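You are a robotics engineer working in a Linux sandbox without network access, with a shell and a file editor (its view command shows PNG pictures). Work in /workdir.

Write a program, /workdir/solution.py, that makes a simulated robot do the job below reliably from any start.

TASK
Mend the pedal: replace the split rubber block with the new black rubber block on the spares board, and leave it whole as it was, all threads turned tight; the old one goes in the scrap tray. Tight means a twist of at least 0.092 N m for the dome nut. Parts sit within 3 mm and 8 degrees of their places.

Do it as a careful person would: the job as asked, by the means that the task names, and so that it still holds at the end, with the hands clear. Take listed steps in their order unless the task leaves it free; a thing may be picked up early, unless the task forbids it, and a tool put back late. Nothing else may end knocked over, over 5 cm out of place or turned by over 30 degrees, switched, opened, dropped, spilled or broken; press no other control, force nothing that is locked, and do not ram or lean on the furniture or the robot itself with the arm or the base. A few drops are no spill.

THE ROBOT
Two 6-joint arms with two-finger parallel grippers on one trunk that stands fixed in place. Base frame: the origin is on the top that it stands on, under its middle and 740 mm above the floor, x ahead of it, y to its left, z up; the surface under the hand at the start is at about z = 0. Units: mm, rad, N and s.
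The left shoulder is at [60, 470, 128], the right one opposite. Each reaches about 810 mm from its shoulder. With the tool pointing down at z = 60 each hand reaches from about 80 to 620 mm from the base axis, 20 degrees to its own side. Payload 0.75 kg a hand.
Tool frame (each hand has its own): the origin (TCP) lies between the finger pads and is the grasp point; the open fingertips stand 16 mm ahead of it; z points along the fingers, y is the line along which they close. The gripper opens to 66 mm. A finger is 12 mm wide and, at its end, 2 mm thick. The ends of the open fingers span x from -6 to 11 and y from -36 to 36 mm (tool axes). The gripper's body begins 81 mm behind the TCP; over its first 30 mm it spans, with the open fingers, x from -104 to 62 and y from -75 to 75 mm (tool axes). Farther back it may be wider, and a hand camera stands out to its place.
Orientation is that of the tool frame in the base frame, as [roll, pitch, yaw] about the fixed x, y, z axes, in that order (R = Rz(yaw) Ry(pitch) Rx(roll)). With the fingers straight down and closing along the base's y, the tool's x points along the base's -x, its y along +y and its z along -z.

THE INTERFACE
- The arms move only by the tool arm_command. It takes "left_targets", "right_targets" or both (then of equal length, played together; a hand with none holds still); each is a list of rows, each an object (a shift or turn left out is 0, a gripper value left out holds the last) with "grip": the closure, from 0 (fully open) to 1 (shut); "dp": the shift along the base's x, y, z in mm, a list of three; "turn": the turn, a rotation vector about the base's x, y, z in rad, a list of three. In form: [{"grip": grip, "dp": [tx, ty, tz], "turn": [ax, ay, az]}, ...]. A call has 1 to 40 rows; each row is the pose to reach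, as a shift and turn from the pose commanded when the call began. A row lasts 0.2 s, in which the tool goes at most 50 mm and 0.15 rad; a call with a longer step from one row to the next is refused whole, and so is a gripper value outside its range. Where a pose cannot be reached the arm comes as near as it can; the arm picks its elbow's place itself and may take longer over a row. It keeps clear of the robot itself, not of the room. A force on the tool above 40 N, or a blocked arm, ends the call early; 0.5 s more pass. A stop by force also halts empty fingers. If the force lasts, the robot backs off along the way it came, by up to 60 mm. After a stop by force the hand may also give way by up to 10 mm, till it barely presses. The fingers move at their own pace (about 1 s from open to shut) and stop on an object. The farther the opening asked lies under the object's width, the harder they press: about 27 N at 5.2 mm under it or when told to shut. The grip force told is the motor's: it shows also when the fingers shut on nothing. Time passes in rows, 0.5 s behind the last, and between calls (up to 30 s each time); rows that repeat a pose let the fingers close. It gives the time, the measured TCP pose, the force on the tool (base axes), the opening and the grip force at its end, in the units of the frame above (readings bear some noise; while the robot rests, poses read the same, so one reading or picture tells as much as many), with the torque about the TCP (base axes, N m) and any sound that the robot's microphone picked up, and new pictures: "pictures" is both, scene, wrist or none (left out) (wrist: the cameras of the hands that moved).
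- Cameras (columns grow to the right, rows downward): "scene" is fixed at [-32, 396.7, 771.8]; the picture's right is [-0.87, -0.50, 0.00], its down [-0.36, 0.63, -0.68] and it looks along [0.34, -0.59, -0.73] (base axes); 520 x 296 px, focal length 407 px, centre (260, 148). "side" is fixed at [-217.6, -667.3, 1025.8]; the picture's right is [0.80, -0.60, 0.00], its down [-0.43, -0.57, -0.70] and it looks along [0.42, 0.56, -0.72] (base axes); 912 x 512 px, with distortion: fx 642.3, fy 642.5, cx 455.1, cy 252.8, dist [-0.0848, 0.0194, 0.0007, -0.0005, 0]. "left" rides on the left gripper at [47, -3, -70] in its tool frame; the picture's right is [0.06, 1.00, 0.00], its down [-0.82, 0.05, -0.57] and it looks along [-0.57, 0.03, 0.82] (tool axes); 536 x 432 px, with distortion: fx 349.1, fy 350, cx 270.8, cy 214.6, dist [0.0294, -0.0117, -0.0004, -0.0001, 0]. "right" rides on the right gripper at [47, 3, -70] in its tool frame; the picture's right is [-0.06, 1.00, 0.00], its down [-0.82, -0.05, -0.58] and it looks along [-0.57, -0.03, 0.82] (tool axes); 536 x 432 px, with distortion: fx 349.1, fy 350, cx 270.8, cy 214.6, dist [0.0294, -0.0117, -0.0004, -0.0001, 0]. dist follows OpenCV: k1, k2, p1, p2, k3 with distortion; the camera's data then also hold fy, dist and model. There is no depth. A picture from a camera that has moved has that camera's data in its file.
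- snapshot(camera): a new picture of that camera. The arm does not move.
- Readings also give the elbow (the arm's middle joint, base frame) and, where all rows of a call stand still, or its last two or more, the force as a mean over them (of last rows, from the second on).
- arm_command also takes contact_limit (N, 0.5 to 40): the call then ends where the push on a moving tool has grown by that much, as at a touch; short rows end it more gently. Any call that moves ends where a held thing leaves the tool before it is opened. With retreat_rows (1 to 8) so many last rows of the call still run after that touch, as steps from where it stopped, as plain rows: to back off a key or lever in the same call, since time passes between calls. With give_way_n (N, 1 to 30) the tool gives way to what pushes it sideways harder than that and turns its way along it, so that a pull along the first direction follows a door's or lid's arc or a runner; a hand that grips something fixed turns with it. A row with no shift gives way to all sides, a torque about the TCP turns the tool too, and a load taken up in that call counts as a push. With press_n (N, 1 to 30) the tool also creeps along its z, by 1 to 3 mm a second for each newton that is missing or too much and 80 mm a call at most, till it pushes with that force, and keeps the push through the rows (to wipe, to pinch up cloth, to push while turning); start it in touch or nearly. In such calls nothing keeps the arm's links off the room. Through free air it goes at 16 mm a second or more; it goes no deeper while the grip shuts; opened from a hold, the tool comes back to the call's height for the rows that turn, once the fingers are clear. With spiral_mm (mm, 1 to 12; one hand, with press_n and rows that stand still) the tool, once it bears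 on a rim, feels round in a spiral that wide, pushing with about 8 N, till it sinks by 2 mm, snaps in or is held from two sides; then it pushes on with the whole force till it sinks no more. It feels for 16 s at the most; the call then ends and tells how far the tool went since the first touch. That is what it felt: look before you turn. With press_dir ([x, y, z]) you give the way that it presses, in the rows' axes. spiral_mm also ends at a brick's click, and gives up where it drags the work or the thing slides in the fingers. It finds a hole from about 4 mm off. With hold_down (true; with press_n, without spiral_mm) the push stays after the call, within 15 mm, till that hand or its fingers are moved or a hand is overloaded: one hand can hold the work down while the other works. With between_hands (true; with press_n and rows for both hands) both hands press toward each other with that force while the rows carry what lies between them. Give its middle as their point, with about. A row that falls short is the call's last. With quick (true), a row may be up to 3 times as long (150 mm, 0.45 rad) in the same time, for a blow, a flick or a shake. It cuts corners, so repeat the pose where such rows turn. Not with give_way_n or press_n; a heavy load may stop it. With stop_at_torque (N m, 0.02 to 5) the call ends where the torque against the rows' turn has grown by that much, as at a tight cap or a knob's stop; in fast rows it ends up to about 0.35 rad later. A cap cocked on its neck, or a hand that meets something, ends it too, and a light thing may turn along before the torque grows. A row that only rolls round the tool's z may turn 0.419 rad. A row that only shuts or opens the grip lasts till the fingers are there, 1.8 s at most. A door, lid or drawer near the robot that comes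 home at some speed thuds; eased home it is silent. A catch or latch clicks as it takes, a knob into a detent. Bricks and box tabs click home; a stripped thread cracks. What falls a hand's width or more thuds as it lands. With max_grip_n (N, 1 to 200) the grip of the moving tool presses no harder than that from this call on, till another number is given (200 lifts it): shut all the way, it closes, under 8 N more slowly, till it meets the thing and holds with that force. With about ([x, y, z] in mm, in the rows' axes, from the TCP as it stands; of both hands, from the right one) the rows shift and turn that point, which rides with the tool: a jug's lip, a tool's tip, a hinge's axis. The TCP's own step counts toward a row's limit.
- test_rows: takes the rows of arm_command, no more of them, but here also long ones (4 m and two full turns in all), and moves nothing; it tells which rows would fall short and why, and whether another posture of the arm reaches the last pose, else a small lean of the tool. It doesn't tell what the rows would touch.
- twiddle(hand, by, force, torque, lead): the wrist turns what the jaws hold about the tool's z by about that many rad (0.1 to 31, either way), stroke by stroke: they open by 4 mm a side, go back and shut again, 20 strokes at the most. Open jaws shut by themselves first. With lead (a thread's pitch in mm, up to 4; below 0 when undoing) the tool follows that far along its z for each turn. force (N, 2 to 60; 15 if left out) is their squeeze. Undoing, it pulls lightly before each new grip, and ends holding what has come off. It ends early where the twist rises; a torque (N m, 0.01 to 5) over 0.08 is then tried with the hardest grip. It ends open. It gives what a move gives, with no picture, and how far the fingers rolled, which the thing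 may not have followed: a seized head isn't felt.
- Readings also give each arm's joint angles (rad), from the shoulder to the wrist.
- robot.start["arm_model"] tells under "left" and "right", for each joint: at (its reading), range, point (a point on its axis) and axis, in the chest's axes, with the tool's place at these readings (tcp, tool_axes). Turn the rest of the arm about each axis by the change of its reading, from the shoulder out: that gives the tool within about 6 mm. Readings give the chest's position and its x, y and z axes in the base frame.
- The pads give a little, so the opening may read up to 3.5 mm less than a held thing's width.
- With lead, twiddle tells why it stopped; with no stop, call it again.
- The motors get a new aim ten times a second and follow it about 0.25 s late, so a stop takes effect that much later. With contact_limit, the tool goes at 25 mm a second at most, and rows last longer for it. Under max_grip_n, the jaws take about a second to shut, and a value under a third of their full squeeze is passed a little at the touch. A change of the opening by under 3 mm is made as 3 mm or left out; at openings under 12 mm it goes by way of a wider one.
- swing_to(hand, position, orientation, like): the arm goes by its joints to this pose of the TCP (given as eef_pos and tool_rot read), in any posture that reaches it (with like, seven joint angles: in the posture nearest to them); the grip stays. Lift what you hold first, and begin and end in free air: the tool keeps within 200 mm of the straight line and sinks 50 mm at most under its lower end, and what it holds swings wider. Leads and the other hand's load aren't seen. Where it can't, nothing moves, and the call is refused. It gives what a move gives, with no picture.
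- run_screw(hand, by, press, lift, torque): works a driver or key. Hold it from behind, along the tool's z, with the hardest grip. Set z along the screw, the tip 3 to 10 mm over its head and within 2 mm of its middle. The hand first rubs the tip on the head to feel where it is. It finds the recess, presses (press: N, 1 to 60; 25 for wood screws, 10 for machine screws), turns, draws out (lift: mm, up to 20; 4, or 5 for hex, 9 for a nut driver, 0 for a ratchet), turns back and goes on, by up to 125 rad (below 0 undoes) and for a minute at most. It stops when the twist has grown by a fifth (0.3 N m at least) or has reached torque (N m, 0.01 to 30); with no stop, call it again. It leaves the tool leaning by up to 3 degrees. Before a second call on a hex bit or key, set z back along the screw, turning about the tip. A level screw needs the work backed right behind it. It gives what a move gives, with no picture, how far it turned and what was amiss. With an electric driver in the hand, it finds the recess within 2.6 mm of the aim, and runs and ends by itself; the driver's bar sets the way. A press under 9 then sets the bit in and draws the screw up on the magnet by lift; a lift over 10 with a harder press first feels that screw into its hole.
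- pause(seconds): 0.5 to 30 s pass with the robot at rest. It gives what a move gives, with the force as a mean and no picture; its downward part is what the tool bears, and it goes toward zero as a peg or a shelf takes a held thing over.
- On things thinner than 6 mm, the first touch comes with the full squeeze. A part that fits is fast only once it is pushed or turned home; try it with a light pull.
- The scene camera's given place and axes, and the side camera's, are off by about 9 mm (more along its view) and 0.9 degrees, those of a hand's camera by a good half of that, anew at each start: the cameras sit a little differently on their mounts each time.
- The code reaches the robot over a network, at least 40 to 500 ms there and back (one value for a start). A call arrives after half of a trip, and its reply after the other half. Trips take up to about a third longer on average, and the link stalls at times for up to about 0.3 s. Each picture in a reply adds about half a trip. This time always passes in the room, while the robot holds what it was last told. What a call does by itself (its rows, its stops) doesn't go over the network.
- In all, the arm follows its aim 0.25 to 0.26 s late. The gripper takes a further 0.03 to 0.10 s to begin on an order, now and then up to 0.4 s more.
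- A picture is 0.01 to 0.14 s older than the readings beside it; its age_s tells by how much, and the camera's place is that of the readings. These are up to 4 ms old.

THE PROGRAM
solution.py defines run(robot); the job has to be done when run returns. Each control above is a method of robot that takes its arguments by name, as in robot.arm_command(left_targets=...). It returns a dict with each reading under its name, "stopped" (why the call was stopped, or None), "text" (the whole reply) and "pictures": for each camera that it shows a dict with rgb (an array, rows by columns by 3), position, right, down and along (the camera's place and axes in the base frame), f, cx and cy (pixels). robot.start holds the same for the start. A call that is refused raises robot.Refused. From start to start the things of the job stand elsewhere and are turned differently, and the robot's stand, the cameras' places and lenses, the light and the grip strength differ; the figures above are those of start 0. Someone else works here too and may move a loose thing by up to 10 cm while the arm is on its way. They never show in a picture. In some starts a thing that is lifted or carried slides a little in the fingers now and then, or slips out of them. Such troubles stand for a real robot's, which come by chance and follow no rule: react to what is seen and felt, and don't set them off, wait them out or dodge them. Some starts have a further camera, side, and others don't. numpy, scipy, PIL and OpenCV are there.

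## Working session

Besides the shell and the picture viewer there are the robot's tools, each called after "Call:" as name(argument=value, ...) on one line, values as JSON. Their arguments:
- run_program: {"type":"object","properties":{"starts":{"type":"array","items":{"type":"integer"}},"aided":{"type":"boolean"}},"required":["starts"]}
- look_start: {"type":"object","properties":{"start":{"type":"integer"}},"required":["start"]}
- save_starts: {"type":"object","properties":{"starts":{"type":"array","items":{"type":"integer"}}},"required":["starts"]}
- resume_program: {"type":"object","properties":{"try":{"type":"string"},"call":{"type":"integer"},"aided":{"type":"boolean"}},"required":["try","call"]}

Start 0 reads:
t: 0.0
left_eef_pos: [317.5, 157.9, 290.4]
left_tool_rot: [3.131, -0.007, 3.142]
left_wrist_force: [0.1, 0.0, -0.2]
left_wrist_torque: [-0.01, 0.04, 0.0]
left_width: 66.0
left_gripper_force: 0.0
left_joint angles: [0.881, 0.201, 0.0, 1.101, 0.0, 1.854, 0.88]
left_elbow: [134.8, 378.9, 410.0]
right_eef_pos: [315.1, -162.5, 290.7]
right_tool_rot: [-3.133, -0.009, -3.141]
right_wrist_force: [1.0, 0.8, 0.3]
right_wrist_torque: [0.01, -0.03, 0.03]
right_width: 66.0
right_gripper_force: 0.0
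right_joint angles: [0.878, 0.18, 0.0, 1.127, 0.0, 1.847, 0.878]
right_elbow: [132.0, -382.9, 411.8]
chest position: [0.1, -0.1, 128.1]
chest axes: [[1.0, 0.0, 0.0], [0.0, 1.0, 0.0], [0.0, 0.0, 1.0]]
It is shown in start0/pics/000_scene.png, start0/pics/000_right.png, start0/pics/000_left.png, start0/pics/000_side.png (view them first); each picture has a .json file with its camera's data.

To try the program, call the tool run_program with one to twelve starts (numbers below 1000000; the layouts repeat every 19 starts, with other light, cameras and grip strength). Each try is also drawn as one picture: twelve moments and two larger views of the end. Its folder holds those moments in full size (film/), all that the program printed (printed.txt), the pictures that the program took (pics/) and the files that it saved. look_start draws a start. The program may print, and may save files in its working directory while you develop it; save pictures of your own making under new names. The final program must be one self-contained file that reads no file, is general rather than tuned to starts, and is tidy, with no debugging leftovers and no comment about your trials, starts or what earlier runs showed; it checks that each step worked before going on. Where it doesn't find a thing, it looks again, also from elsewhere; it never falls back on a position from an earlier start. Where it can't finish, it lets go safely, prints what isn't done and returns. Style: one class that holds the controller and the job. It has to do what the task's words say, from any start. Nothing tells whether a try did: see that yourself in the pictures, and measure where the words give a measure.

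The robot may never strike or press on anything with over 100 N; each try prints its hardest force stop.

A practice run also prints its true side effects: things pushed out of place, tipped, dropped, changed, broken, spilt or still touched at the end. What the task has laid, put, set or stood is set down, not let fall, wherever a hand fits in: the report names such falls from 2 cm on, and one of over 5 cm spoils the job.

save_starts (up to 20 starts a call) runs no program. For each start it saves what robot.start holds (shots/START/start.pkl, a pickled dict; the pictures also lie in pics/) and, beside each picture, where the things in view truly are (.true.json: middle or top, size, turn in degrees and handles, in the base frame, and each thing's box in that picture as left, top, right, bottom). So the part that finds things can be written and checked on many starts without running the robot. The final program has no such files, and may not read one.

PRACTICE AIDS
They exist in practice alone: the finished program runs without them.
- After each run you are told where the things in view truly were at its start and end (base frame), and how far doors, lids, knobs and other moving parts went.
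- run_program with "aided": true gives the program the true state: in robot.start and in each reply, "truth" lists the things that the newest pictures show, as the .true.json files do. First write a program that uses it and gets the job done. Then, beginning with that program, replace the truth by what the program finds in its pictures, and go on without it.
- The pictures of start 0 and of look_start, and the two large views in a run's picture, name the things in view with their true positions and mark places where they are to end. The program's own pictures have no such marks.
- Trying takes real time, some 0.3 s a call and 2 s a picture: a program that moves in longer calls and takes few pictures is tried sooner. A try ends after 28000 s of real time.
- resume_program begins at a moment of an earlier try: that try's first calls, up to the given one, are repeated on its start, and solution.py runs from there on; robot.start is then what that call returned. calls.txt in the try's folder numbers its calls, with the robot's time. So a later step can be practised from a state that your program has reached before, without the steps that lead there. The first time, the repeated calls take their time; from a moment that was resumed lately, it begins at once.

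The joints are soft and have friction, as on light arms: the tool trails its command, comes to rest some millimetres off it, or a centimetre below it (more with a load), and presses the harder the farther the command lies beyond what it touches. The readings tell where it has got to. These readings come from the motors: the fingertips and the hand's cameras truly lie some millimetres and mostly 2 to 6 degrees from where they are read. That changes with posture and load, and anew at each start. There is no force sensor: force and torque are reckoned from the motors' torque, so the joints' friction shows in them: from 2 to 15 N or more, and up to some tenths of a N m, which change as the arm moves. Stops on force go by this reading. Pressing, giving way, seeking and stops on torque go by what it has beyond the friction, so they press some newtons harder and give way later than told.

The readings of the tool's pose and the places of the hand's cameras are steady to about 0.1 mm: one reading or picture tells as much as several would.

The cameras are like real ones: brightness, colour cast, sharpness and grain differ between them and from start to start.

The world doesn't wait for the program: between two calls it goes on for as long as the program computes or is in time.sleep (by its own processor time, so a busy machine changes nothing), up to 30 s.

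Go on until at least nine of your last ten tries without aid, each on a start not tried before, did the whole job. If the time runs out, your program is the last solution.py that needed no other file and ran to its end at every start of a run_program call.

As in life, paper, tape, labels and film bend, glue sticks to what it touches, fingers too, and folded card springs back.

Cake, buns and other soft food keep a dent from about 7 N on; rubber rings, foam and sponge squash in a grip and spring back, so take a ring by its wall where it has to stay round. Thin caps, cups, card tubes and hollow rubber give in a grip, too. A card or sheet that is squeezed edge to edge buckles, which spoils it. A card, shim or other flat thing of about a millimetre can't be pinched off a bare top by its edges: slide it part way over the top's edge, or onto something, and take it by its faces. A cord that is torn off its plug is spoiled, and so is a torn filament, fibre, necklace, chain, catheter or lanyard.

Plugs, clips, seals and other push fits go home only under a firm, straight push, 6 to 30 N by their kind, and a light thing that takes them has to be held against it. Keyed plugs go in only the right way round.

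```bash
cd /workdir; ls -laR . | head -50; cat start0/pics/*.json; nproc; free -g; python3 -c "import cv2, scipy, numpy; print(cv2.__version__, scipy.__version__, numpy.__version__)"; pip list 2>/dev/null
```

```text
.:
total 16
drwxr-xr-x  4 agent agent 4096 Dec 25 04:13 .
drwxr-xr-x 22 root  root  4096 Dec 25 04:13 ..
drwxr-xr-x  2 agent agent 4096 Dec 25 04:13 pics
drwxr-xr-x  3 agent agent 4096 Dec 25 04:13 start0

./pics:
total 8
drwxr-xr-x 2 agent agent 4096 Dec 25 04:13 .
drwxr-xr-x 4 agent agent 4096 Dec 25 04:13 ..

./start0:
total 12
drwxr-xr-x 3 agent agent 4096 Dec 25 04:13 .
drwxr-xr-x 4 agent agent 4096 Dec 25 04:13 ..
drwxr-xr-x 2 agent agent 4096 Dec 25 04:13 pics

./start0/pics:
total 1692
drwxr-xr-x 2 agent agent   4096 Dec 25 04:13 .
drwxr-xr-x 3 agent agent   4096 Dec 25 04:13 ..
-rw-r--r-- 1 agent agent    274 Jan  1  1970 000_left.json
-rw-r--r-- 1 agent agent 355326 Jan  1  1970 000_left.png
-rw-r--r-- 1 agent agent    277 Jan  1  1970 000_right.json
-rw-r--r-- 1 agent agent 361756 Jan  1  1970 000_right.png
-rw-r--r-- 1 agent agent    196 Jan  1  1970 000_scene.json
-rw-r--r-- 1 agent agent 242159 Jan  1  1970 000_scene.png
-rw-r--r-- 1 agent agent    276 Jan  1  1970 000_side.json
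-rw-r--r-- 1 agent agent 740402 Jan  1  1970 000_side.png
{"position": [271.9, 155.0, 360.8], "right": [-0.0596, 0.9982, 0.0107], "down": [0.8211, 0.0429, 0.5693], "along": [0.5678, 0.0428, -0.8221], "f": 349.1, "cx": 270.8, "cy": 214.6, "fy": 350.0, "dist": [0.0294, -0.0117, -0.0004, -0.0001, 0], "model": "radial", "age_s": 0.03}{"position": [267.9, -158.4, 359.9], "right": [0.0591, 0.9982, -0.0102], "down": [0.8213, -0.0428, 0.5689], "along": [0.5675, -0.042, -0.8223], "f": 349.1, "cx": 270.8, "cy": 214.6, "fy": 350.0, "dist": [0.0294, -0.0117, -0.0004, -0.0001, 0], "model": "radial", "age_s": 0.038}{"position": [-32.0, 396.7, 771.8], "right": [-0.8675, -0.4974, 0.0], "down": [-0.3632, 0.6335, -0.6832], "along": [0.3398, -0.5927, -0.7303], "f": 406.6, "cx": 260.0, "cy": 148.0, "age_s": 0.017}{"position": [-217.6, -667.3, 1025.8], "right": [0.8001, -0.5999, 0.0], "down": [-0.4295, -0.5729, -0.6981], "along": [0.4187, 0.5585, -0.716], "f": 642.3, "cx": 455.1, "cy": 252.8, "fy": 642.5, "dist": [-0.0848, 0.0194, 0.0007, -0.0005, 0], "model": "radial", "age_s": 0.025}2
               total        used        free      shared  buff/cache   available
Mem:               3           0           3           0           0           3
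Swap:              0           0           0
4.12.0 1.16.1 2.3.5
```

View /workdir/start0/pics/000_scene.png

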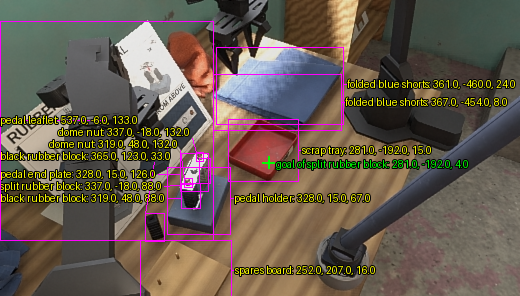

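View /workdir/start0/pics/000_right.png

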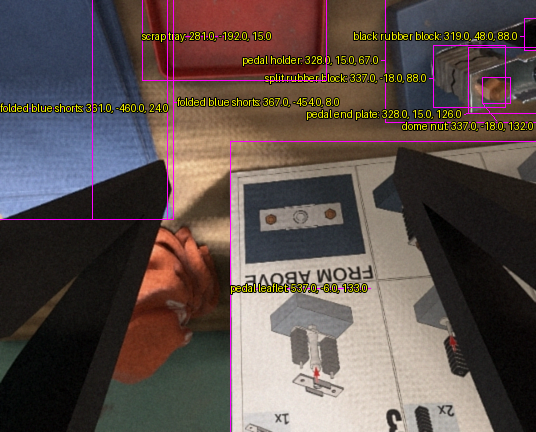

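View /workdir/start0/pics/000_left.png

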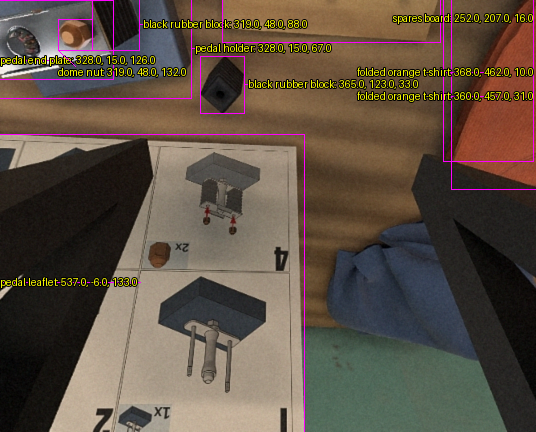

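View /workdir/start0/pics/000_side.png

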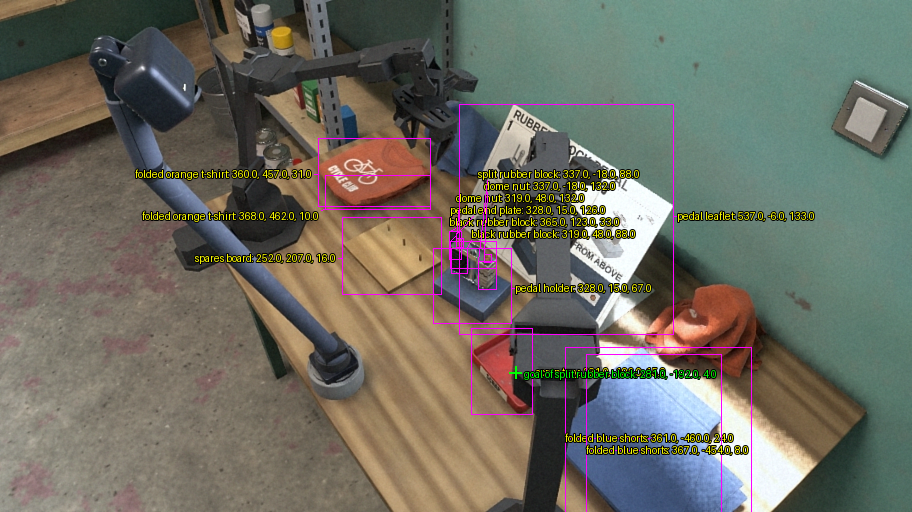

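Call:
save_starts(starts=[0,1,2,3,4,5,6,7,8,9,10,11,12,13,14,15,16,17,18])

```text
shots/0: start.pkl, pics/000_scene.true.json, pics/000_right.true.json, pics/000_left.true.json, pics/000_side.true.json
shots/1: start.pkl, pics/000_scene.true.json, pics/000_right.true.json, pics/000_left.true.json, pics/000_side.true.json
shots/2: start.pkl, pics/000_scene.true.json, pics/000_right.true.json, pics/000_left.true.json, pics/000_side.true.json
shots/3: start.pkl, pics/000_scene.true.json, pics/000_right.true.json, pics/000_left.true.json, pics/000_side.true.json
shots/4: start.pkl, pics/000_scene.true.json, pics/000_right.true.json, pics/000_left.true.json, pics/000_side.true.json
shots/5: start.pkl, pics/000_scene.true.json, pics/000_right.true.json, pics/000_left.true.json, pics/000_side.true.json
shots/6: start.pkl, pics/000_scene.true.json, pics/000_right.true.json, pics/000_left.true.json, pics/000_side.true.json
shots/7: start.pkl, pics/000_scene.true.json, pics/000_right.true.json, pics/000_left.true.json, pics/000_side.true.json
shots/8: start.pkl, pics/000_scene.true.json, pics/000_right.true.json, pics/000_left.true.json, pics/000_side.true.json
shots/9: start.pkl, pics/000_scene.true.json, pics/000_right.true.json, pics/000_left.true.json, pics/000_side.true.json
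shots/10: start.pkl, pics/000_scene.true.json, pics/000_right.true.json, pics/000_left.true.json, pics/000_side.true.json
shots/11: start.pkl, pics/000_scene.true.json, pics/000_right.true.json, pics/000_left.true.json, pics/000_side.true.json
shots/12: start.pkl, pics/000_scene.true.json, pics/000_right.true.json, pics/000_left.true.json, pics/000_side.true.json
shots/13: start.pkl, pics/000_scene.true.json, pics/000_right.true.json, pics/000_left.true.json, pics/000_side.true.json
shots/14: start.pkl, pics/000_scene.true.json, pics/000_right.true.json, pics/000_left.true.json, pics/000_side.true.json
shots/15: start.pkl, pics/000_scene.true.json, pics/000_right.true.json, pics/000_left.true.json, pics/000_side.true.json
shots/16: start.pkl, pics/000_scene.true.json, pics/000_right.true.json, pics/000_left.true.json, pics/000_side.true.json
shots/17: start.pkl, pics/000_scene.true.json, pics/000_right.true.json, pics/000_left.true.json, pics/000_side.true.json
shots/18: start.pkl, pics/000_scene.true.json, pics/000_right.true.json, pics/000_left.true.json, pics/000_side.true.json
```

```bash
cd /workdir; ls shots/0 shots/0/pics; cat shots/0/pics/000_scene.true.json; echo; python3 -c "
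import pickle
d=pickle.load(open('shots/0/start.pkl','rb'))
for k,v in d.items():
    if k=='pictures':
        for c,p in v.items(): print(c,{a:(b if a!='rgb' else b.shape) for a,b in p.items()})
    else: print(k,v)
"
```

```text
shots/0:
pics
start.pkl

shots/0/pics:
000_left.json
000_left.png
000_left.true.json
000_right.json
000_right.png
000_right.true.json
000_scene.json
000_scene.png
000_scene.true.json
000_side.json
000_side.png
000_side.true.json
{"time_s": 0.0, "things": [{"name": "pedal holder", "centre": [328.0, 15.0, 67.0], "size": [130.0, 100.0, 134.0], "yaw": -75.0, "tilt": 0, "foot_top_z": [0.0, 134.0], "box": [167, 167, 230, 234]}, {"name": "black rubber block", "centre": [319.0, 48.0, 88.0], "size": [24.0, 24.0, 66.0], "yaw": -75.0, "tilt": 0, "foot_top_z": [55.0, 121.0], "box": [181, 183, 200, 208]}, {"name": "black rubber block", "centre": [365.0, 123.0, 33.0], "size": [24.0, 24.0, 66.0], "yaw": -129.0, "tilt": 0, "foot_top_z": [0.0, 66.0], "box": [145, 213, 164, 241]}, {"name": "pedal end plate", "centre": [328.0, 15.0, 126.0], "size": [94.0, 29.0, 11.0], "yaw": -75.0, "tilt": 0, "foot_top_z": [121.0, 132.0], "box": [180, 153, 208, 191]}, {"name": "dome nut", "centre": [319.0, 48.0, 132.0], "size": [12.0, 14.0, 16.0], "yaw": -75.0, "tilt": 0, "foot_top_z": [124.0, 139.0], "box": [184, 178, 192, 187]}, {"name": "dome nut", "centre": [337.0, -18.0, 132.0], "size": [12.0, 14.0, 16.0], "yaw": -75.0, "tilt": 0, "foot_top_z": [124.0, 139.0], "box": [196, 152, 203, 161]}, {"name": "split rubber block", "centre": [337.0, -18.0, 88.0], "size": [24.0, 24.0, 66.0], "yaw": -75.0, "tilt": 0, "foot_top_z": [55.0, 121.0], "box": [199, 158, 210, 183]}, {"name": "scrap tray", "top": [281.0, -192.0, 4.0], "size": [140.0, 110.0], "yaw": -92.0}, {"name": "scrap tray",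 "centre": [281.0, -192.0, 15.0], "size": [150.0, 120.0, 30.0], "yaw": -92.0, "tilt": 0, "foot_top_z": [0.0, 30.0], "box": [228, 119, 298, 181]}, {"name": "spares board", "centre": [252.0, 207.0, 16.0], "size": [180.0, 140.0, 32.0], "yaw": -88.0, "tilt": 0, "foot_top_z": [0.0, 32.0], "box": [140, 240, 231, 296]}, {"name": "pedal leaflet", "centre": [537.0, -6.0, 133.0], "size": [420.0, 193.0, 265.0], "yaw": -87.0, "tilt": 0, "foot_top_z": [0.0, 265.0], "box": [0, 21, 213, 240]}, {"name": "folded blue shorts", "centre": [361.0, -460.0, 24.0], "size": [317.0, 278.0, 16.0], "yaw": -89.0, "tilt": 0, "foot_top_z": [16.0, 32.0], "box": [216, 47, 343, 124]}, {"name": "folded orange t-shirt", "centre": [360.0, 457.0, 31.0], "size": [215.0, 244.0, 21.0], "yaw": -89.0, "tilt": 0, "foot_top_z": [21.0, 41.0]}, {"name": "folded blue shorts", "centre": [367.0, -454.0, 8.0], "size": [317.0, 278.0, 16.0], "yaw": -91.0, "tilt": 0, "foot_top_z": [0.0, 16.0], "box": [213, 74, 341, 130]}, {"name": "folded orange t-shirt", "centre": [368.0, 462.0, 10.0], "size": [215.0, 244.0, 21.0], "yaw": -91.0, "tilt": 0, "foot_top_z": [-2.0, 22.0]}]}
stopped None
text t: 0.0
left_eef_pos: [317.5, 157.9, 290.4]
left_tool_rot: [3.131, -0.007, 3.142]
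left_wrist_force: [0.1, 0.0, -0.2]
left_wrist_torque: [-0.01, 0.04, 0.0]
left_width: 66.0
left_gripper_force: 0.0
left_joint angles: [0.881, 0.201, 0.0, 1.101, 0.0, 1.854, 0.88]
left_elbow: [134.8, 378.9, 410.0]
right_eef_pos: [315.1, -162.5, 290.7]
right_tool_rot: [-3.133, -0.009, -3.141]
right_wrist_force: [1.0, 0.8, 0.3]
right_wrist_torque: [0.01, -0.03, 0.03]
right_width: 66.0
right_gripper_force: 0.0
right_joint angles: [0.878, 0.18, 0.0, 1.127, 0.0, 1.847, 0.878]
right_elbow: [132.0, -382.9, 411.8]
chest position: [0.1, -0.1, 128.1]
chest axes: [[1.0, 0.0, 0.0], [0.0, 1.0, 0.0], [0.0, 0.0, 1.0]]
t 0.0
left_eef_pos [317.5, 157.9, 290.4]
left_tool_rot [3.131, -0.007, 3.142]
left_wrist_force [0.1, 0.0, -0.2]
left_wrist_torque [-0.01, 0.04, 0.0]
left_width 66.0
left_gripper_force 0.0
left_joint angles [0.881, 0.201, 0.0, 1.101, 0.0, 1.854, 0.88]
left_elbow [134.8, 378.9, 410.0]
right_eef_pos [315.1, -162.5, 290.7]
right_tool_rot [-3.133, -0.009, -3.141]
right_wrist_force [1.0, 0.8, 0.3]
right_wrist_torque [0.01, -0.03, 0.03]
right_width 66.0
right_gripper_force 0.0
right_joint angles [0.878, 0.18, 0.0, 1.127, 0.0, 1.847, 0.878]
right_elbow [132.0, -382.9, 411.8]
chest position [0.1, -0.1, 128.1]
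chest axes [[1.0, 0.0, 0.0], [0.0, 1.0, 0.0], [0.0, 0.0, 1.0]]
scene {'position': array([-32. , 396.7, 771.8]), 'right': array([-0.8675, -0.4974,  0.    ]), 'down': array([-0.3632,  0.6335, -0.6832]), 'along': array([ 0.3398, -0.5927, -0.7303]), 'f': 406.6, 'cx': 260.0, 'cy': 148.0, 'age_s': 0.017, 'rgb': (296, 520, 3)}
right {'position': array([ 267.9, -158.4,  359.9]), 'right': array([ 0.0591,  0.9982, -0.0102]), 'down': array([ 0.8213, -0.0428,  0.5689]), 'along': array([ 0.5675, -0.042 , -0.8223]), 'f': 349.1, 'cx': 270.8, 'cy': 214.6, 'fy': 350.0, 'dist': array([ 0.0294, -0.0117, -0.0004, -0.0001,  0.    ]), 'model': 'radial', 'age_s': 0.038, 'rgb': (432, 536, 3)}
left {'position': array([271.9, 155. , 360.8]), 'right': array([-0.0596,  0.9982,  0.0107]), 'down': array([0.8211, 0.0429, 0.5693]), 'along': array([ 0.5678,  0.0428, -0.8221]), 'f': 349.1, 'cx': 270.8, 'cy': 214.6, 'fy': 350.0, 'dist': array([ 0.0294, -0.0117, -0.0004, -0.0001,  0.    ]), 'model': 'radial', 'age_s': 0.03, 'rgb': (432, 536, 3)}
side {'position': array([-217.6, -667.3, 1025.8]), 'right': array([ 0.8001, -0.5999,  0.    ]), 'down': array([-0.4295, -0.5729, -0.6981]), 'along': array([ 0.4187,  0.5585, -0.716 ]), 'f': 642.3, 'cx': 455.1, 'cy': 252.8, 'fy': 642.5, 'dist': array([-0.0848,  0.0194,  0.0007, -0.0005,  0.    ]), 'model': 'radial', 'age_s': 0.025, 'rgb': (512, 912, 3)}
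arm_model {'left': {'at': [0.88122, 0.20019, 0.0, 1.1013, -0.00035, 1.85371, 0.87965], 'range': [[-3.05433, 3.05433], [-1.81514, 1.22173], [0.0, 0.0], [0.03491, 3.10669], [-3.05433, 3.05433], [-1.8326, 2.19911], [-3.05433, 3.05433]], 'point': [[60.0, 470.0, -48.0], [60.0, 470.0, 0.0], [60.0, 470.0, 0.0], [135.1, 378.9, 282.2], [257.8, 230.2, 335.4], [319.1, 155.8, 362.0], [318.2, 157.0, 257.3]], 'axis': [[0.0, 0.0, -1.0], [0.7715, 0.6363, 0.0], [0.0, 0.0, 0.0], [0.7715, 0.6363, 0.0], [-0.6133, 0.7437, -0.2661], [0.7714, 0.6363, 0.0004], [0.0084, -0.0107, 0.9999]], 'slides': [False, False, False, False, False, False, False], 'tcp': [317.5, 158.0, 162.3], 'tool_axes': [[-1.0, 0.0006, 0.0076], [0.0006, 0.9999, 0.0107], [-0.0076, 0.0107, -0.9999]]}, 'right': {'at': [0.87842, 0.18029, 0.0, 1.12766, 0.0007, 1.84656, 0.87738], 'range': [[-3.05433, 3.05433], [-1.81514, 1.22173], [0.0, 0.0], [0.03491, 3.10669], [-3.05433, 3.05433], [-1.8326, 2.19911], [-3.05433, 3.05433]], 'point': [[60.0, -470.0, -48.0], [60.0, -470.0, 0.0], [60.0, -470.0, 0.0], [131.8, -383.5, 284.5], [255.0, -234.8, 336.5], [316.7, -160.5, 362.4], [315.8, -161.5, 257.7]], 'axis': [[0.0, 0.0, 1.0], [-0.7697, 0.6384, 0.0], [0.0, 0.0, 0.0], [-0.7697, 0.6384, 0.0], [0.6165, 0.7433, 0.2598], [-0.7698, 0.6382, 0.0007], [-0.0088, -0.0095, -0.9999]], 'slides': [False, False, False, False, False, False, False], 'tcp': [315.0, -162.4, 162.7], 'tool_axes': [[-1.0, -0.0004, 0.008], [-0.0005, 1.0, -0.0095], [-0.008, -0.0095, -0.9999]]}}
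```

```bash
cd /workdir; mkdir -p my; python3 -c "
import json,glob,pickle
for s in range(19):
    th={}
    for c in ['scene','side','left','right']:
        try: d=json.load(open(f'shots/{s}/pics/000_{c}.true.json'))
        except: continue
        for t in d['things']:
            if 'centre' in t: th[(t['name'],tuple(t['centre']))]=t
    p=pickle.load(open(f'shots/{s}/start.pkl','rb'))
    print('---',s,list(p['pictures']),p['pictures']['scene']['position'],p['left_eef_pos'],p['right_eef_pos'],p['chest position'])
    for (n,c),t in sorted(th.items()):
        if 'folded' in n: continue
        print('  ',n,c,t['size'],t['yaw'],t['tilt'])
"
```

```text
--- 0 ['scene', 'right', 'left', 'side'] [-32.  396.7 771.8] [317.5, 157.9, 290.4] [315.1, -162.5, 290.7] [0.1, -0.1, 128.1]
   black rubber block (319.0, 48.0, 88.0) [24.0, 24.0, 66.0] -75.0 0
   black rubber block (365.0, 123.0, 33.0) [24.0, 24.0, 66.0] -129.0 0
   dome nut (319.0, 48.0, 132.0) [12.0, 14.0, 16.0] -75.0 0
   dome nut (337.0, -18.0, 132.0) [12.0, 14.0, 16.0] -75.0 0
   pedal end plate (328.0, 15.0, 126.0) [94.0, 29.0, 11.0] -75.0 0
   pedal holder (328.0, 15.0, 67.0) [130.0, 100.0, 134.0] -75.0 0
   pedal leaflet (537.0, -6.0, 133.0) [420.0, 193.0, 265.0] -87.0 0
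   scrap tray (281.0, -192.0, 15.0) [150.0, 120.0, 30.0] -92.0 0
   spares board (252.0, 207.0, 16.0) [180.0, 140.0, 32.0] -88.0 0
   split rubber block (337.0, -18.0, 88.0) [24.0, 24.0, 66.0] -75.0 0
--- 1 ['scene', 'right', 'left', 'side'] [ 302.6 -728.5  642.4] [311.7, 168.5, 291.4] [276.1, -90.6, 290.3] [-0.0, -0.2, 128.1]
   black rubber block (167.0, 45.0, 88.0) [24.0, 24.0, 66.0] -64.0 0
   black rubber block (385.0, 148.0, 33.0) [24.0, 24.0, 66.0] -15.0 0
   dome nut (167.0, 45.0, 132.0) [12.0, 14.0, 16.0] -64.0 0
   dome nut (197.0, -16.0, 132.0) [12.0, 14.0, 16.0] -64.0 0
   pedal end plate (182.0, 14.0, 126.0) [94.0, 29.0, 11.0] -64.0 0
   pedal holder (182.0, 14.0, 67.0) [130.0, 100.0, 134.0] -64.0 0
   pedal leaflet (534.0, 38.0, 133.0) [420.0, 193.0, 265.0] -93.0 0
   scrap tray (273.0, -174.0, 15.0) [150.0, 120.0, 30.0] -100.0 0
   spares board (277.0, 221.0, 16.0) [180.0, 140.0, 32.0] -85.0 0
   split rubber block (197.0, -16.0, 88.0) [24.0, 24.0, 66.0] -64.0 0
--- 2 ['scene', 'right', 'left', 'side'] [-176.1  394.4  728.4] [276.4, 89.5, 290.4] [258.0, -133.2, 318.6] [0.1, -0.0, 127.9]
   black rubber block (226.0, 148.0, 45.0) [24.0, 24.0, 66.0] 156.0 0
   black rubber block (360.0, -5.0, 88.0) [24.0, 24.0, 66.0] -113.0 0
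   dome nut (334.0, -67.0, 132.0) [12.0, 14.0, 16.0] -113.0 0
   dome nut (360.0, -5.0, 132.0) [12.0, 14.0, 16.0] -113.0 0
   pedal end plate (347.0, -36.0, 126.0) [94.0, 29.0, 11.0] -113.0 0
   pedal holder (347.0, -36.0, 67.0) [130.0, 100.0, 134.0] -113.0 0
   pedal leaflet (550.0, -23.0, 133.0) [420.0, 193.0, 265.0] -90.0 0
   scrap tray (257.0, -227.0, 15.0) [150.0, 120.0, 30.0] -101.0 0
   spares board (260.0, 159.0, 16.0) [180.0, 140.0, 32.0] -95.0 0
   split rubber block (334.0, -67.0, 88.0) [24.0, 24.0, 66.0] -113.0 0
--- 3 ['scene', 'right', 'left', 'side'] [ 672.6 -179.5  858.9] [263.6, 122.0, 290.8] [305.7, -179.1, 290.6] [-0.2, 0.1, 128.0]
   black rubber block (207.0, 70.0, 33.0) [24.0, 24.0, 66.0] -92.0 0
   black rubber block (336.0, 46.0, 88.0) [24.0, 24.0, 66.0] -89.0 0
   dome nut (336.0, 46.0, 132.0) [12.0, 14.0, 16.0] -89.0 0
   dome nut (337.0, -22.0, 132.0) [12.0, 14.0, 16.0] -89.0 0Traceback (most recent call last):
  File "<string>", line 14, in <module>
    print('  ',n,c,t['size'],t['yaw'],t['tilt'])
                   ~^^^^^^^^
KeyError: 'size'
```

```bash
cd /workdir; cat > my/mont.py <<'E'
import pickle,cv2,numpy as np,sys
def load(s): return pickle.load(open(f'/workdir/shots/{s}/start.pkl','rb'))
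def grid(ims,nc):
    h=max(i.shape[0] for i in ims); w=max(i.shape[1] for i in ims)
    nr=(len(ims)+nc-1)//nc
    o=np.zeros((nr*h,nc*w,3),np.uint8)
    for k,i in enumerate(ims): o[k//nc*h:k//nc*h+i.shape[0],k%nc*w:k%nc*w+i.shape[1]]=i
    return o
def save(n,im): cv2.imwrite('/workdir/my/'+n,im[...,::-1])
if __name__=='__main__':
    ims=[]
    for s in range(12):
        i=load(s)['pictures']['scene']['rgb'].copy(); cv2.putText(i,str(s),(5,20),0,.7,(255,255,0),2); ims.append(i)
    save('scenes.png',grid(ims,3))
    ims=[]
    for s in range(12):
        try: i=load(s)['pictures']['side']['rgb'].copy()
        except: continue
        cv2.putText(i,str(s),(5,20),0,.7,(255,255,0),2); ims.append(i)
    save('sides.png',grid(ims[:6],2))
E
python3 my/mont.py
```

```text
(no output)
```

```bash
cd /workdir; python3 -c "
import json,glob,pickle
for s in range(19):
    th={}
    for c in ['scene','side','left','right']:
        try: d=json.load(open(f'shots/{s}/pics/000_{c}.true.json'))
        except: continue
        for t in d['things']:
            if 'centre' in t: th[(t['name'],tuple(t['centre']))]=t
    p=pickle.load(open(f'shots/{s}/start.pkl','rb'))
    print('---',s,list(p['pictures']),p['pictures']['scene']['position'],p['left_eef_pos'],p['right_eef_pos'])
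    for (n,c),t in sorted(th.items()):
        if 'folded' in n or 'dome' in n or 'plate' in n: continue
        if 'size' not in t: print('  ',t); continue
        print('  ',n,c,t['yaw'],t['size'] if not any(k in n for k in ['block','holder','scrap','spares']) else '')
"
```

```text
--- 0 ['scene', 'right', 'left', 'side'] [-32.  396.7 771.8] [317.5, 157.9, 290.4] [315.1, -162.5, 290.7]
   black rubber block (319.0, 48.0, 88.0) -75.0 
   black rubber block (365.0, 123.0, 33.0) -129.0 
   pedal holder (328.0, 15.0, 67.0) -75.0 
   pedal leaflet (537.0, -6.0, 133.0) -87.0 [420.0, 193.0, 265.0]
   scrap tray (281.0, -192.0, 15.0) -92.0 
   spares board (252.0, 207.0, 16.0) -88.0 
   split rubber block (337.0, -18.0, 88.0) -75.0 
--- 1 ['scene', 'right', 'left', 'side'] [ 302.6 -728.5  642.4] [311.7, 168.5, 291.4] [276.1, -90.6, 290.3]
   black rubber block (167.0, 45.0, 88.0) -64.0 
   black rubber block (385.0, 148.0, 33.0) -15.0 
   pedal holder (182.0, 14.0, 67.0) -64.0 
   pedal leaflet (534.0, 38.0, 133.0) -93.0 [420.0, 193.0, 265.0]
   scrap tray (273.0, -174.0, 15.0) -100.0 
   spares board (277.0, 221.0, 16.0) -85.0 
   split rubber block (197.0, -16.0, 88.0) -64.0 
--- 2 ['scene', 'right', 'left', 'side'] [-176.1  394.4  728.4] [276.4, 89.5, 290.4] [258.0, -133.2, 318.6]
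   black rubber block (226.0, 148.0, 45.0) 156.0 
   black rubber block (360.0, -5.0, 88.0) -113.0 
   pedal holder (347.0, -36.0, 67.0) -113.0 
   pedal leaflet (550.0, -23.0, 133.0) -90.0 [420.0, 193.0, 265.0]
   scrap tray (257.0, -227.0, 15.0) -101.0 
   spares board (260.0, 159.0, 16.0) -95.0 
   split rubber block (334.0, -67.0, 88.0) -113.0 
--- 3 ['scene', 'right', 'left', 'side'] [ 672.6 -179.5  858.9] [263.6, 122.0, 290.8] [305.7, -179.1, 290.6]
   black rubber block (207.0, 70.0, 33.0) -92.0 
   black rubber block (336.0, 46.0, 88.0) -89.0 
   {'name': 'orange t-shirt', 'centre': [634.0, -355.0, 35.0], 'corners': [[526.0, -287.0, 4.0], [606.0, -455.0, 6.0], [737.0, -418.0, 7.0], [673.0, -270.0, 10.0]], 'top_z': 128.0, 'own_corners': [[553.0, -350.0, 2.0], [629.0, -332.0, 1.0], [650.0, -453.0, 1.0], [573.0, -282.0, 3.0]], 'lies_open': 0.17, 'neck': [726.0, -407.0, 2.0], 'box': [111, 235, 240, 395]}
   pedal holder (337.0, 12.0, 67.0) -89.0 
   pedal leaflet (541.0, 5.0, 133.0) -91.0 [420.0, 193.0, 265.0]
   scrap tray (250.0, -177.0, 15.0) -121.0 
   spares board (248.0, 198.0, 16.0) -83.0 
   split rubber block (337.0, -22.0, 88.0) -89.0 
--- 4 ['scene', 'right', 'left', 'side'] [-215.2  396.1  687.5] [307.4, 176.6, 290.8] [281.8, -68.9, 289.9]
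   black rubber block (243.0, 68.0, 88.0) -91.0 
   black rubber block (364.0, 129.0, 33.0) 45.0 
   pedal holder (243.0, 34.0, 67.0) -91.0 
   pedal leaflet (538.0, -8.0, 133.0) -82.0 [420.0, 193.0, 265.0]
   scrap tray (290.0, -138.0, 15.0) -80.0 
   spares board (243.0, 216.0, 16.0) -83.0 
   split rubber block (242.0, 0.0, 88.0) -91.0 
--- 5 ['scene', 'right', 'left', 'side'] [-154.3 -500.8  710.6] [269.7, 108.4, 290.2] [270.0, -105.2, 289.8]
   black rubber block (224.0, 13.0, 33.0) 48.0 
   black rubber block (369.0, 95.0, 88.0) -105.0 
   pedal holder (361.0, 63.0, 67.0) -105.0 
   pedal leaflet (545.0, 75.0, 133.0) -89.0 [420.0, 193.0, 265.0]
   scrap tray (293.0, -118.0, 15.0) -74.0 
   spares board (264.0, 261.0, 16.0) -84.0 
   split rubber block (352.0, 30.0, 88.0) -105.0 
--- 6 ['scene', 'right', 'left', 'side'] [-258.  -484.3  719. ] [273.8, 96.4, 290.0] [256.2, -135.6, 326.1]
   black rubber block (211.0, 42.0, 88.0) -81.0 
   black rubber block (276.0, 128.0, 45.0) 3.0 
   pedal holder (216.0, 8.0, 67.0) -81.0 
   pedal leaflet (552.0, 41.0, 133.0) -93.0 [420.0, 193.0, 265.0]
   scrap tray (252.0, -182.0, 15.0) -79.0 
   spares board (258.0, 212.0, 16.0) -99.0 
   split rubber block (221.0, -25.0, 88.0) -81.0 
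--- 7 ['scene', 'right', 'left', 'side'] [-221.6  292.4  880.7] [324.5, 307.6, 321.0] [300.6, -470.0, 326.3]
   black rubber block (150.0, 143.0, 88.0) -67.0 
   black rubber block (326.0, 92.0, 33.0) -75.0 
   pedal holder (163.0, 112.0, 67.0) -67.0 
   pedal leaflet (525.0, 108.0, 133.0) -74.0 [420.0, 193.0, 265.0]
   spares board (247.0, 327.0, 16.0) -93.0 
   split rubber block (177.0, 80.0, 88.0) -67.0 
--- 8 ['scene', 'right', 'left', 'side'] [-224.6  464.7  638.6] [312.3, 168.0, 290.9] [270.3, -106.1, 314.1]
   black rubber block (266.0, 161.0, 45.0) -133.0 
   black rubber block (342.0, 52.0, 88.0) -91.0 
   pedal holder (341.0, 18.0, 67.0) -91.0 
   pedal leaflet (530.0, 22.0, 133.0) -94.0 [420.0, 193.0, 265.0]
   scrap tray (253.0, -176.0, 15.0) -105.0 
   spares board (264.0, 209.0, 16.0) -87.0 
   split rubber block (340.0, -16.0, 88.0) -91.0 
--- 9 ['scene', 'right', 'left', 'side'] [-115.9 -400.9  791.8] [280.6, 216.9, 291.4] [281.9, -70.4, 290.5]
   black rubber block (269.0, 95.0, 88.0) -103.0 
   black rubber block (331.0, 283.0, 33.0) -12.0 
   pedal holder (261.0, 62.0, 67.0) -103.0 
   pedal leaflet (494.0, 109.0, 133.0) -89.0 [420.0, 193.0, 265.0]
   scrap tray (226.0, -121.0, 15.0) -73.0 
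   spares board (208.0, 262.0, 16.0) -92.0 
   split rubber block (254.0, 29.0, 88.0) -103.0 
--- 10 ['scene', 'right', 'left', 'side'] [-394.4  464.6  649.8] [321.4, 326.2, 291.9] [300.8, -469.8, 326.1]
   black rubber block (108.0, 241.0, 12.0) 179.0 
   black rubber block (159.0, 95.0, 88.0) -79.0 
   {'name': 'blue shorts', 'centre': [572.0, 466.0, 34.0], 'corners': [[456.0, 431.0, 9.0], [524.0, 327.0, 3.0], [690.0, 405.0, 10.0], [610.0, 587.0, 1.0]], 'top_z': 118.0, 'own_corners': [[523.0, 475.0, 1.0], [530.0, 356.0, 1.0], [638.0, 344.0, 4.0], [664.0, 493.0, 3.0]], 'lies_open': 0.18, 'neck': [592.0, 388.0, 1.0]}
   {'name': 'orange t-shirt', 'centre': [584.0, -305.0, 35.0], 'corners': [[476.0, -237.0, 4.0], [556.0, -405.0, 6.0], [686.0, -368.0, 7.0], [622.0, -220.0, 10.0]], 'top_z': 128.0, 'own_corners': [[503.0, -300.0, 2.0], [579.0, -282.0, 1.0], [600.0, -403.0, 1.0], [523.0, -232.0, 3.0]], 'lies_open': 0.17, 'neck': [676.0, -357.0, 2.0], 'box': [308, 182, 450, 329]}
   pedal holder (165.0, 61.0, 67.0) -79.0 
   pedal leaflet (487.0, 69.0, 133.0) -83.0 [420.0, 193.0, 265.0]
   spares board (232.0, 257.0, 16.0) -100.0 
   split rubber block (172.0, 28.0, 88.0) -79.0 
--- 11 ['scene', 'right', 'left', 'side'] [-190.3  610.2  793.3] [359.9, 386.8, 292.0] [300.7, -469.8, 325.7]
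   black rubber block (122.0, 107.0, 88.0) -76.0 
   black rubber block (224.0, 114.0, 12.0) -12.0 
   {'name': 'blue shorts', 'centre': [572.0, 466.0, 34.0], 'corners': [[456.0, 431.0, 9.0], [524.0, 327.0, 3.0], [690.0, 405.0, 10.0], [610.0, 587.0, 1.0]], 'top_z': 118.0, 'own_corners': [[523.0, 475.0, 1.0], [530.0, 356.0, 1.0], [638.0, 344.0, 4.0], [664.0, 493.0, 3.0]], 'lies_open': 0.18, 'neck': [592.0, 388.0, 1.0]}
   {'name': 'orange t-shirt', 'centre': [584.0, -305.0, 35.0], 'corners': [[476.0, -237.0, 4.0], [556.0, -405.0, 6.0], [686.0, -368.0, 7.0], [622.0, -220.0, 10.0]], 'top_z': 128.0, 'own_corners': [[503.0, -300.0, 2.0], [579.0, -282.0, 1.0], [600.0, -403.0, 1.0], [523.0, -232.0, 3.0]], 'lies_open': 0.17, 'neck': [676.0, -357.0, 2.0], 'box': [329, 198, 451, 333]}
   pedal holder (131.0, 74.0, 67.0) -76.0 
   pedal leaflet (475.0, 98.0, 133.0) -94.0 [420.0, 193.0, 265.0]
   spares board (246.0, 258.0, 16.0) -91.0 
   split rubber block (139.0, 41.0, 88.0) -76.0 
--- 12 ['scene', 'right', 'left', 'side'] [241.7 635.  686.4] [276.1, 89.4, 290.4] [269.1, -108.8, 290.4]
   black rubber block (213.0, -25.0, 33.0) -57.0 
   black rubber block (330.0, 63.0, 88.0) -84.0 
   pedal holder (334.0, 29.0, 67.0) -84.0 
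   pedal leaflet (538.0, 46.0, 133.0) -92.0 [420.0, 193.0, 265.0]
   scrap tray (267.0, -164.0, 15.0) -108.0 
   spares board (271.0, 228.0, 16.0) -91.0 
   split rubber block (338.0, -5.0, 88.0) -84.0 
--- 13 ['scene', 'right', 'left', 'side'] [-536.8 -499.1  931.7] [306.1, 179.6, 291.4] [277.7, -82.0, 290.0]
   black rubber block (218.0, 219.0, 45.0) 158.0 
   black rubber block (312.0, 55.0, 88.0) -84.0 
   pedal holder (315.0, 21.0, 67.0) -84.0 
   pedal leaflet (544.0, 11.0, 133.0) -104.0 [420.0, 193.0, 265.0]
   scrap tray (266.0, -179.0, 15.0) -108.0 
   spares board (267.0, 214.0, 16.0) -88.0 
   split rubber block (318.0, -12.0, 88.0) -84.0 
--- 14 ['scene', 'right', 'left', 'side'] [-150.4 -434.5  798. ] [274.8, 93.9, 290.1] [275.0, -93.2, 291.1]
   black rubber block (283.0, 48.0, 88.0) -101.0 
   black rubber block (300.0, 136.0, 45.0) -29.0 
   pedal holder (277.0, 14.0, 67.0) -101.0 
   pedal leaflet (549.0, 46.0, 133.0) -101.0 [420.0, 193.0, 265.0]
   scrap tray (261.0, -185.0, 15.0) -94.0 
   spares board (282.0, 213.0, 16.0) -97.0 
   split rubber block (270.0, -19.0, 88.0) -101.0 
--- 15 ['scene', 'right', 'left', 'side'] [  19.5 -476.6  921.2] [396.7, 470.1, 287.0] [331.8, -342.3, 292.1]
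   black rubber block (289.0, -47.0, 88.0) -101.0 
   black rubber block (299.0, 66.0, 45.0) -24.0 
   {'name': 'blue shorts', 'centre': [622.0, 317.0, 34.0], 'corners': [[506.0, 281.0, 9.0], [574.0, 177.0, 3.0], [740.0, 256.0, 10.0], [659.0, 437.0, 1.0]], 'top_z': 118.0, 'own_corners': [[573.0, 325.0, 1.0], [580.0, 206.0, 1.0], [687.0, 195.0, 4.0], [713.0, 343.0, 3.0]], 'lies_open': 0.18, 'neck': [642.0, 238.0, 1.0]}
   inner tube box (440.0, 650.0, -48.0) -97.0 [60.0, 45.0, 120.0]
   pedal holder (282.0, -81.0, 67.0) -101.0 
   pedal leaflet (526.0, -61.0, 133.0) -91.0 [420.0, 193.0, 265.0]
   scrap tray (258.0, -265.0, 15.0) -84.0 
   split rubber block (276.0, -114.0, 88.0) -101.0 
--- 16 ['scene', 'right', 'left', 'side'] [ -82.   -81.6 1133. ] [344.1, 448.0, 291.9] [300.2, -470.0, 326.3]
   black rubber block (157.0, 144.0, 88.0) -120.0 
   black rubber block (322.0, 344.0, 33.0) -40.0 
   {'name': 'blue shorts', 'centre': [572.0, 516.0, 34.0], 'corners': [[456.0, 481.0, 9.0], [524.0, 377.0, 3.0], [690.0, 455.0, 10.0], [610.0, 637.0, 1.0]], 'top_z': 118.0, 'own_corners': [[523.0, 525.0, 1.0], [530.0, 406.0, 1.0], [638.0, 394.0, 4.0], [664.0, 543.0, 3.0]], 'lies_open': 0.18, 'neck': [592.0, 438.0, 1.0]}
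   pedal holder (139.0, 115.0, 67.0) -120.0 
   pedal leaflet (479.0, 105.0, 133.0) -84.0 [420.0, 193.0, 265.0]
   spares board (220.0, 308.0, 16.0) -90.0 
   split rubber block (122.0, 85.0, 88.0) -120.0 
--- 17 ['scene', 'right', 'left', 'side'] [-128.9  454.2  697.4] [273.0, 98.3, 290.9] [259.1, -131.0, 321.4]
   black rubber block (282.0, 145.0, 45.0) 86.0 
   black rubber block (342.0, 43.0, 88.0) -79.0 
   pedal holder (348.0, 9.0, 67.0) -79.0 
   pedal leaflet (554.0, -2.0, 133.0) -91.0 [420.0, 193.0, 265.0]
   scrap tray (263.0, -171.0, 15.0) -104.0 
   spares board (282.0, 221.0, 16.0) -97.0 
   split rubber block (354.0, -24.0, 88.0) -79.0 
--- 18 ['scene', 'right', 'left', 'side'] [-176.2  420.2  720.2] [317.8, 158.1, 290.6] [281.0, -72.2, 289.7]
   black rubber block (315.0, 190.0, 45.0) -128.0 
   black rubber block (358.0, 68.0, 88.0) -87.0 
   pedal holder (360.0, 34.0, 67.0) -87.0 
   pedal leaflet (542.0, 20.0, 133.0) -89.0 [420.0, 193.0, 265.0]
   scrap tray (245.0, -137.0, 15.0) -92.0 
   spares board (268.0, 223.0, 16.0) -84.0 
   split rubber block (362.0, 0.0, 88.0) -87.0 
```

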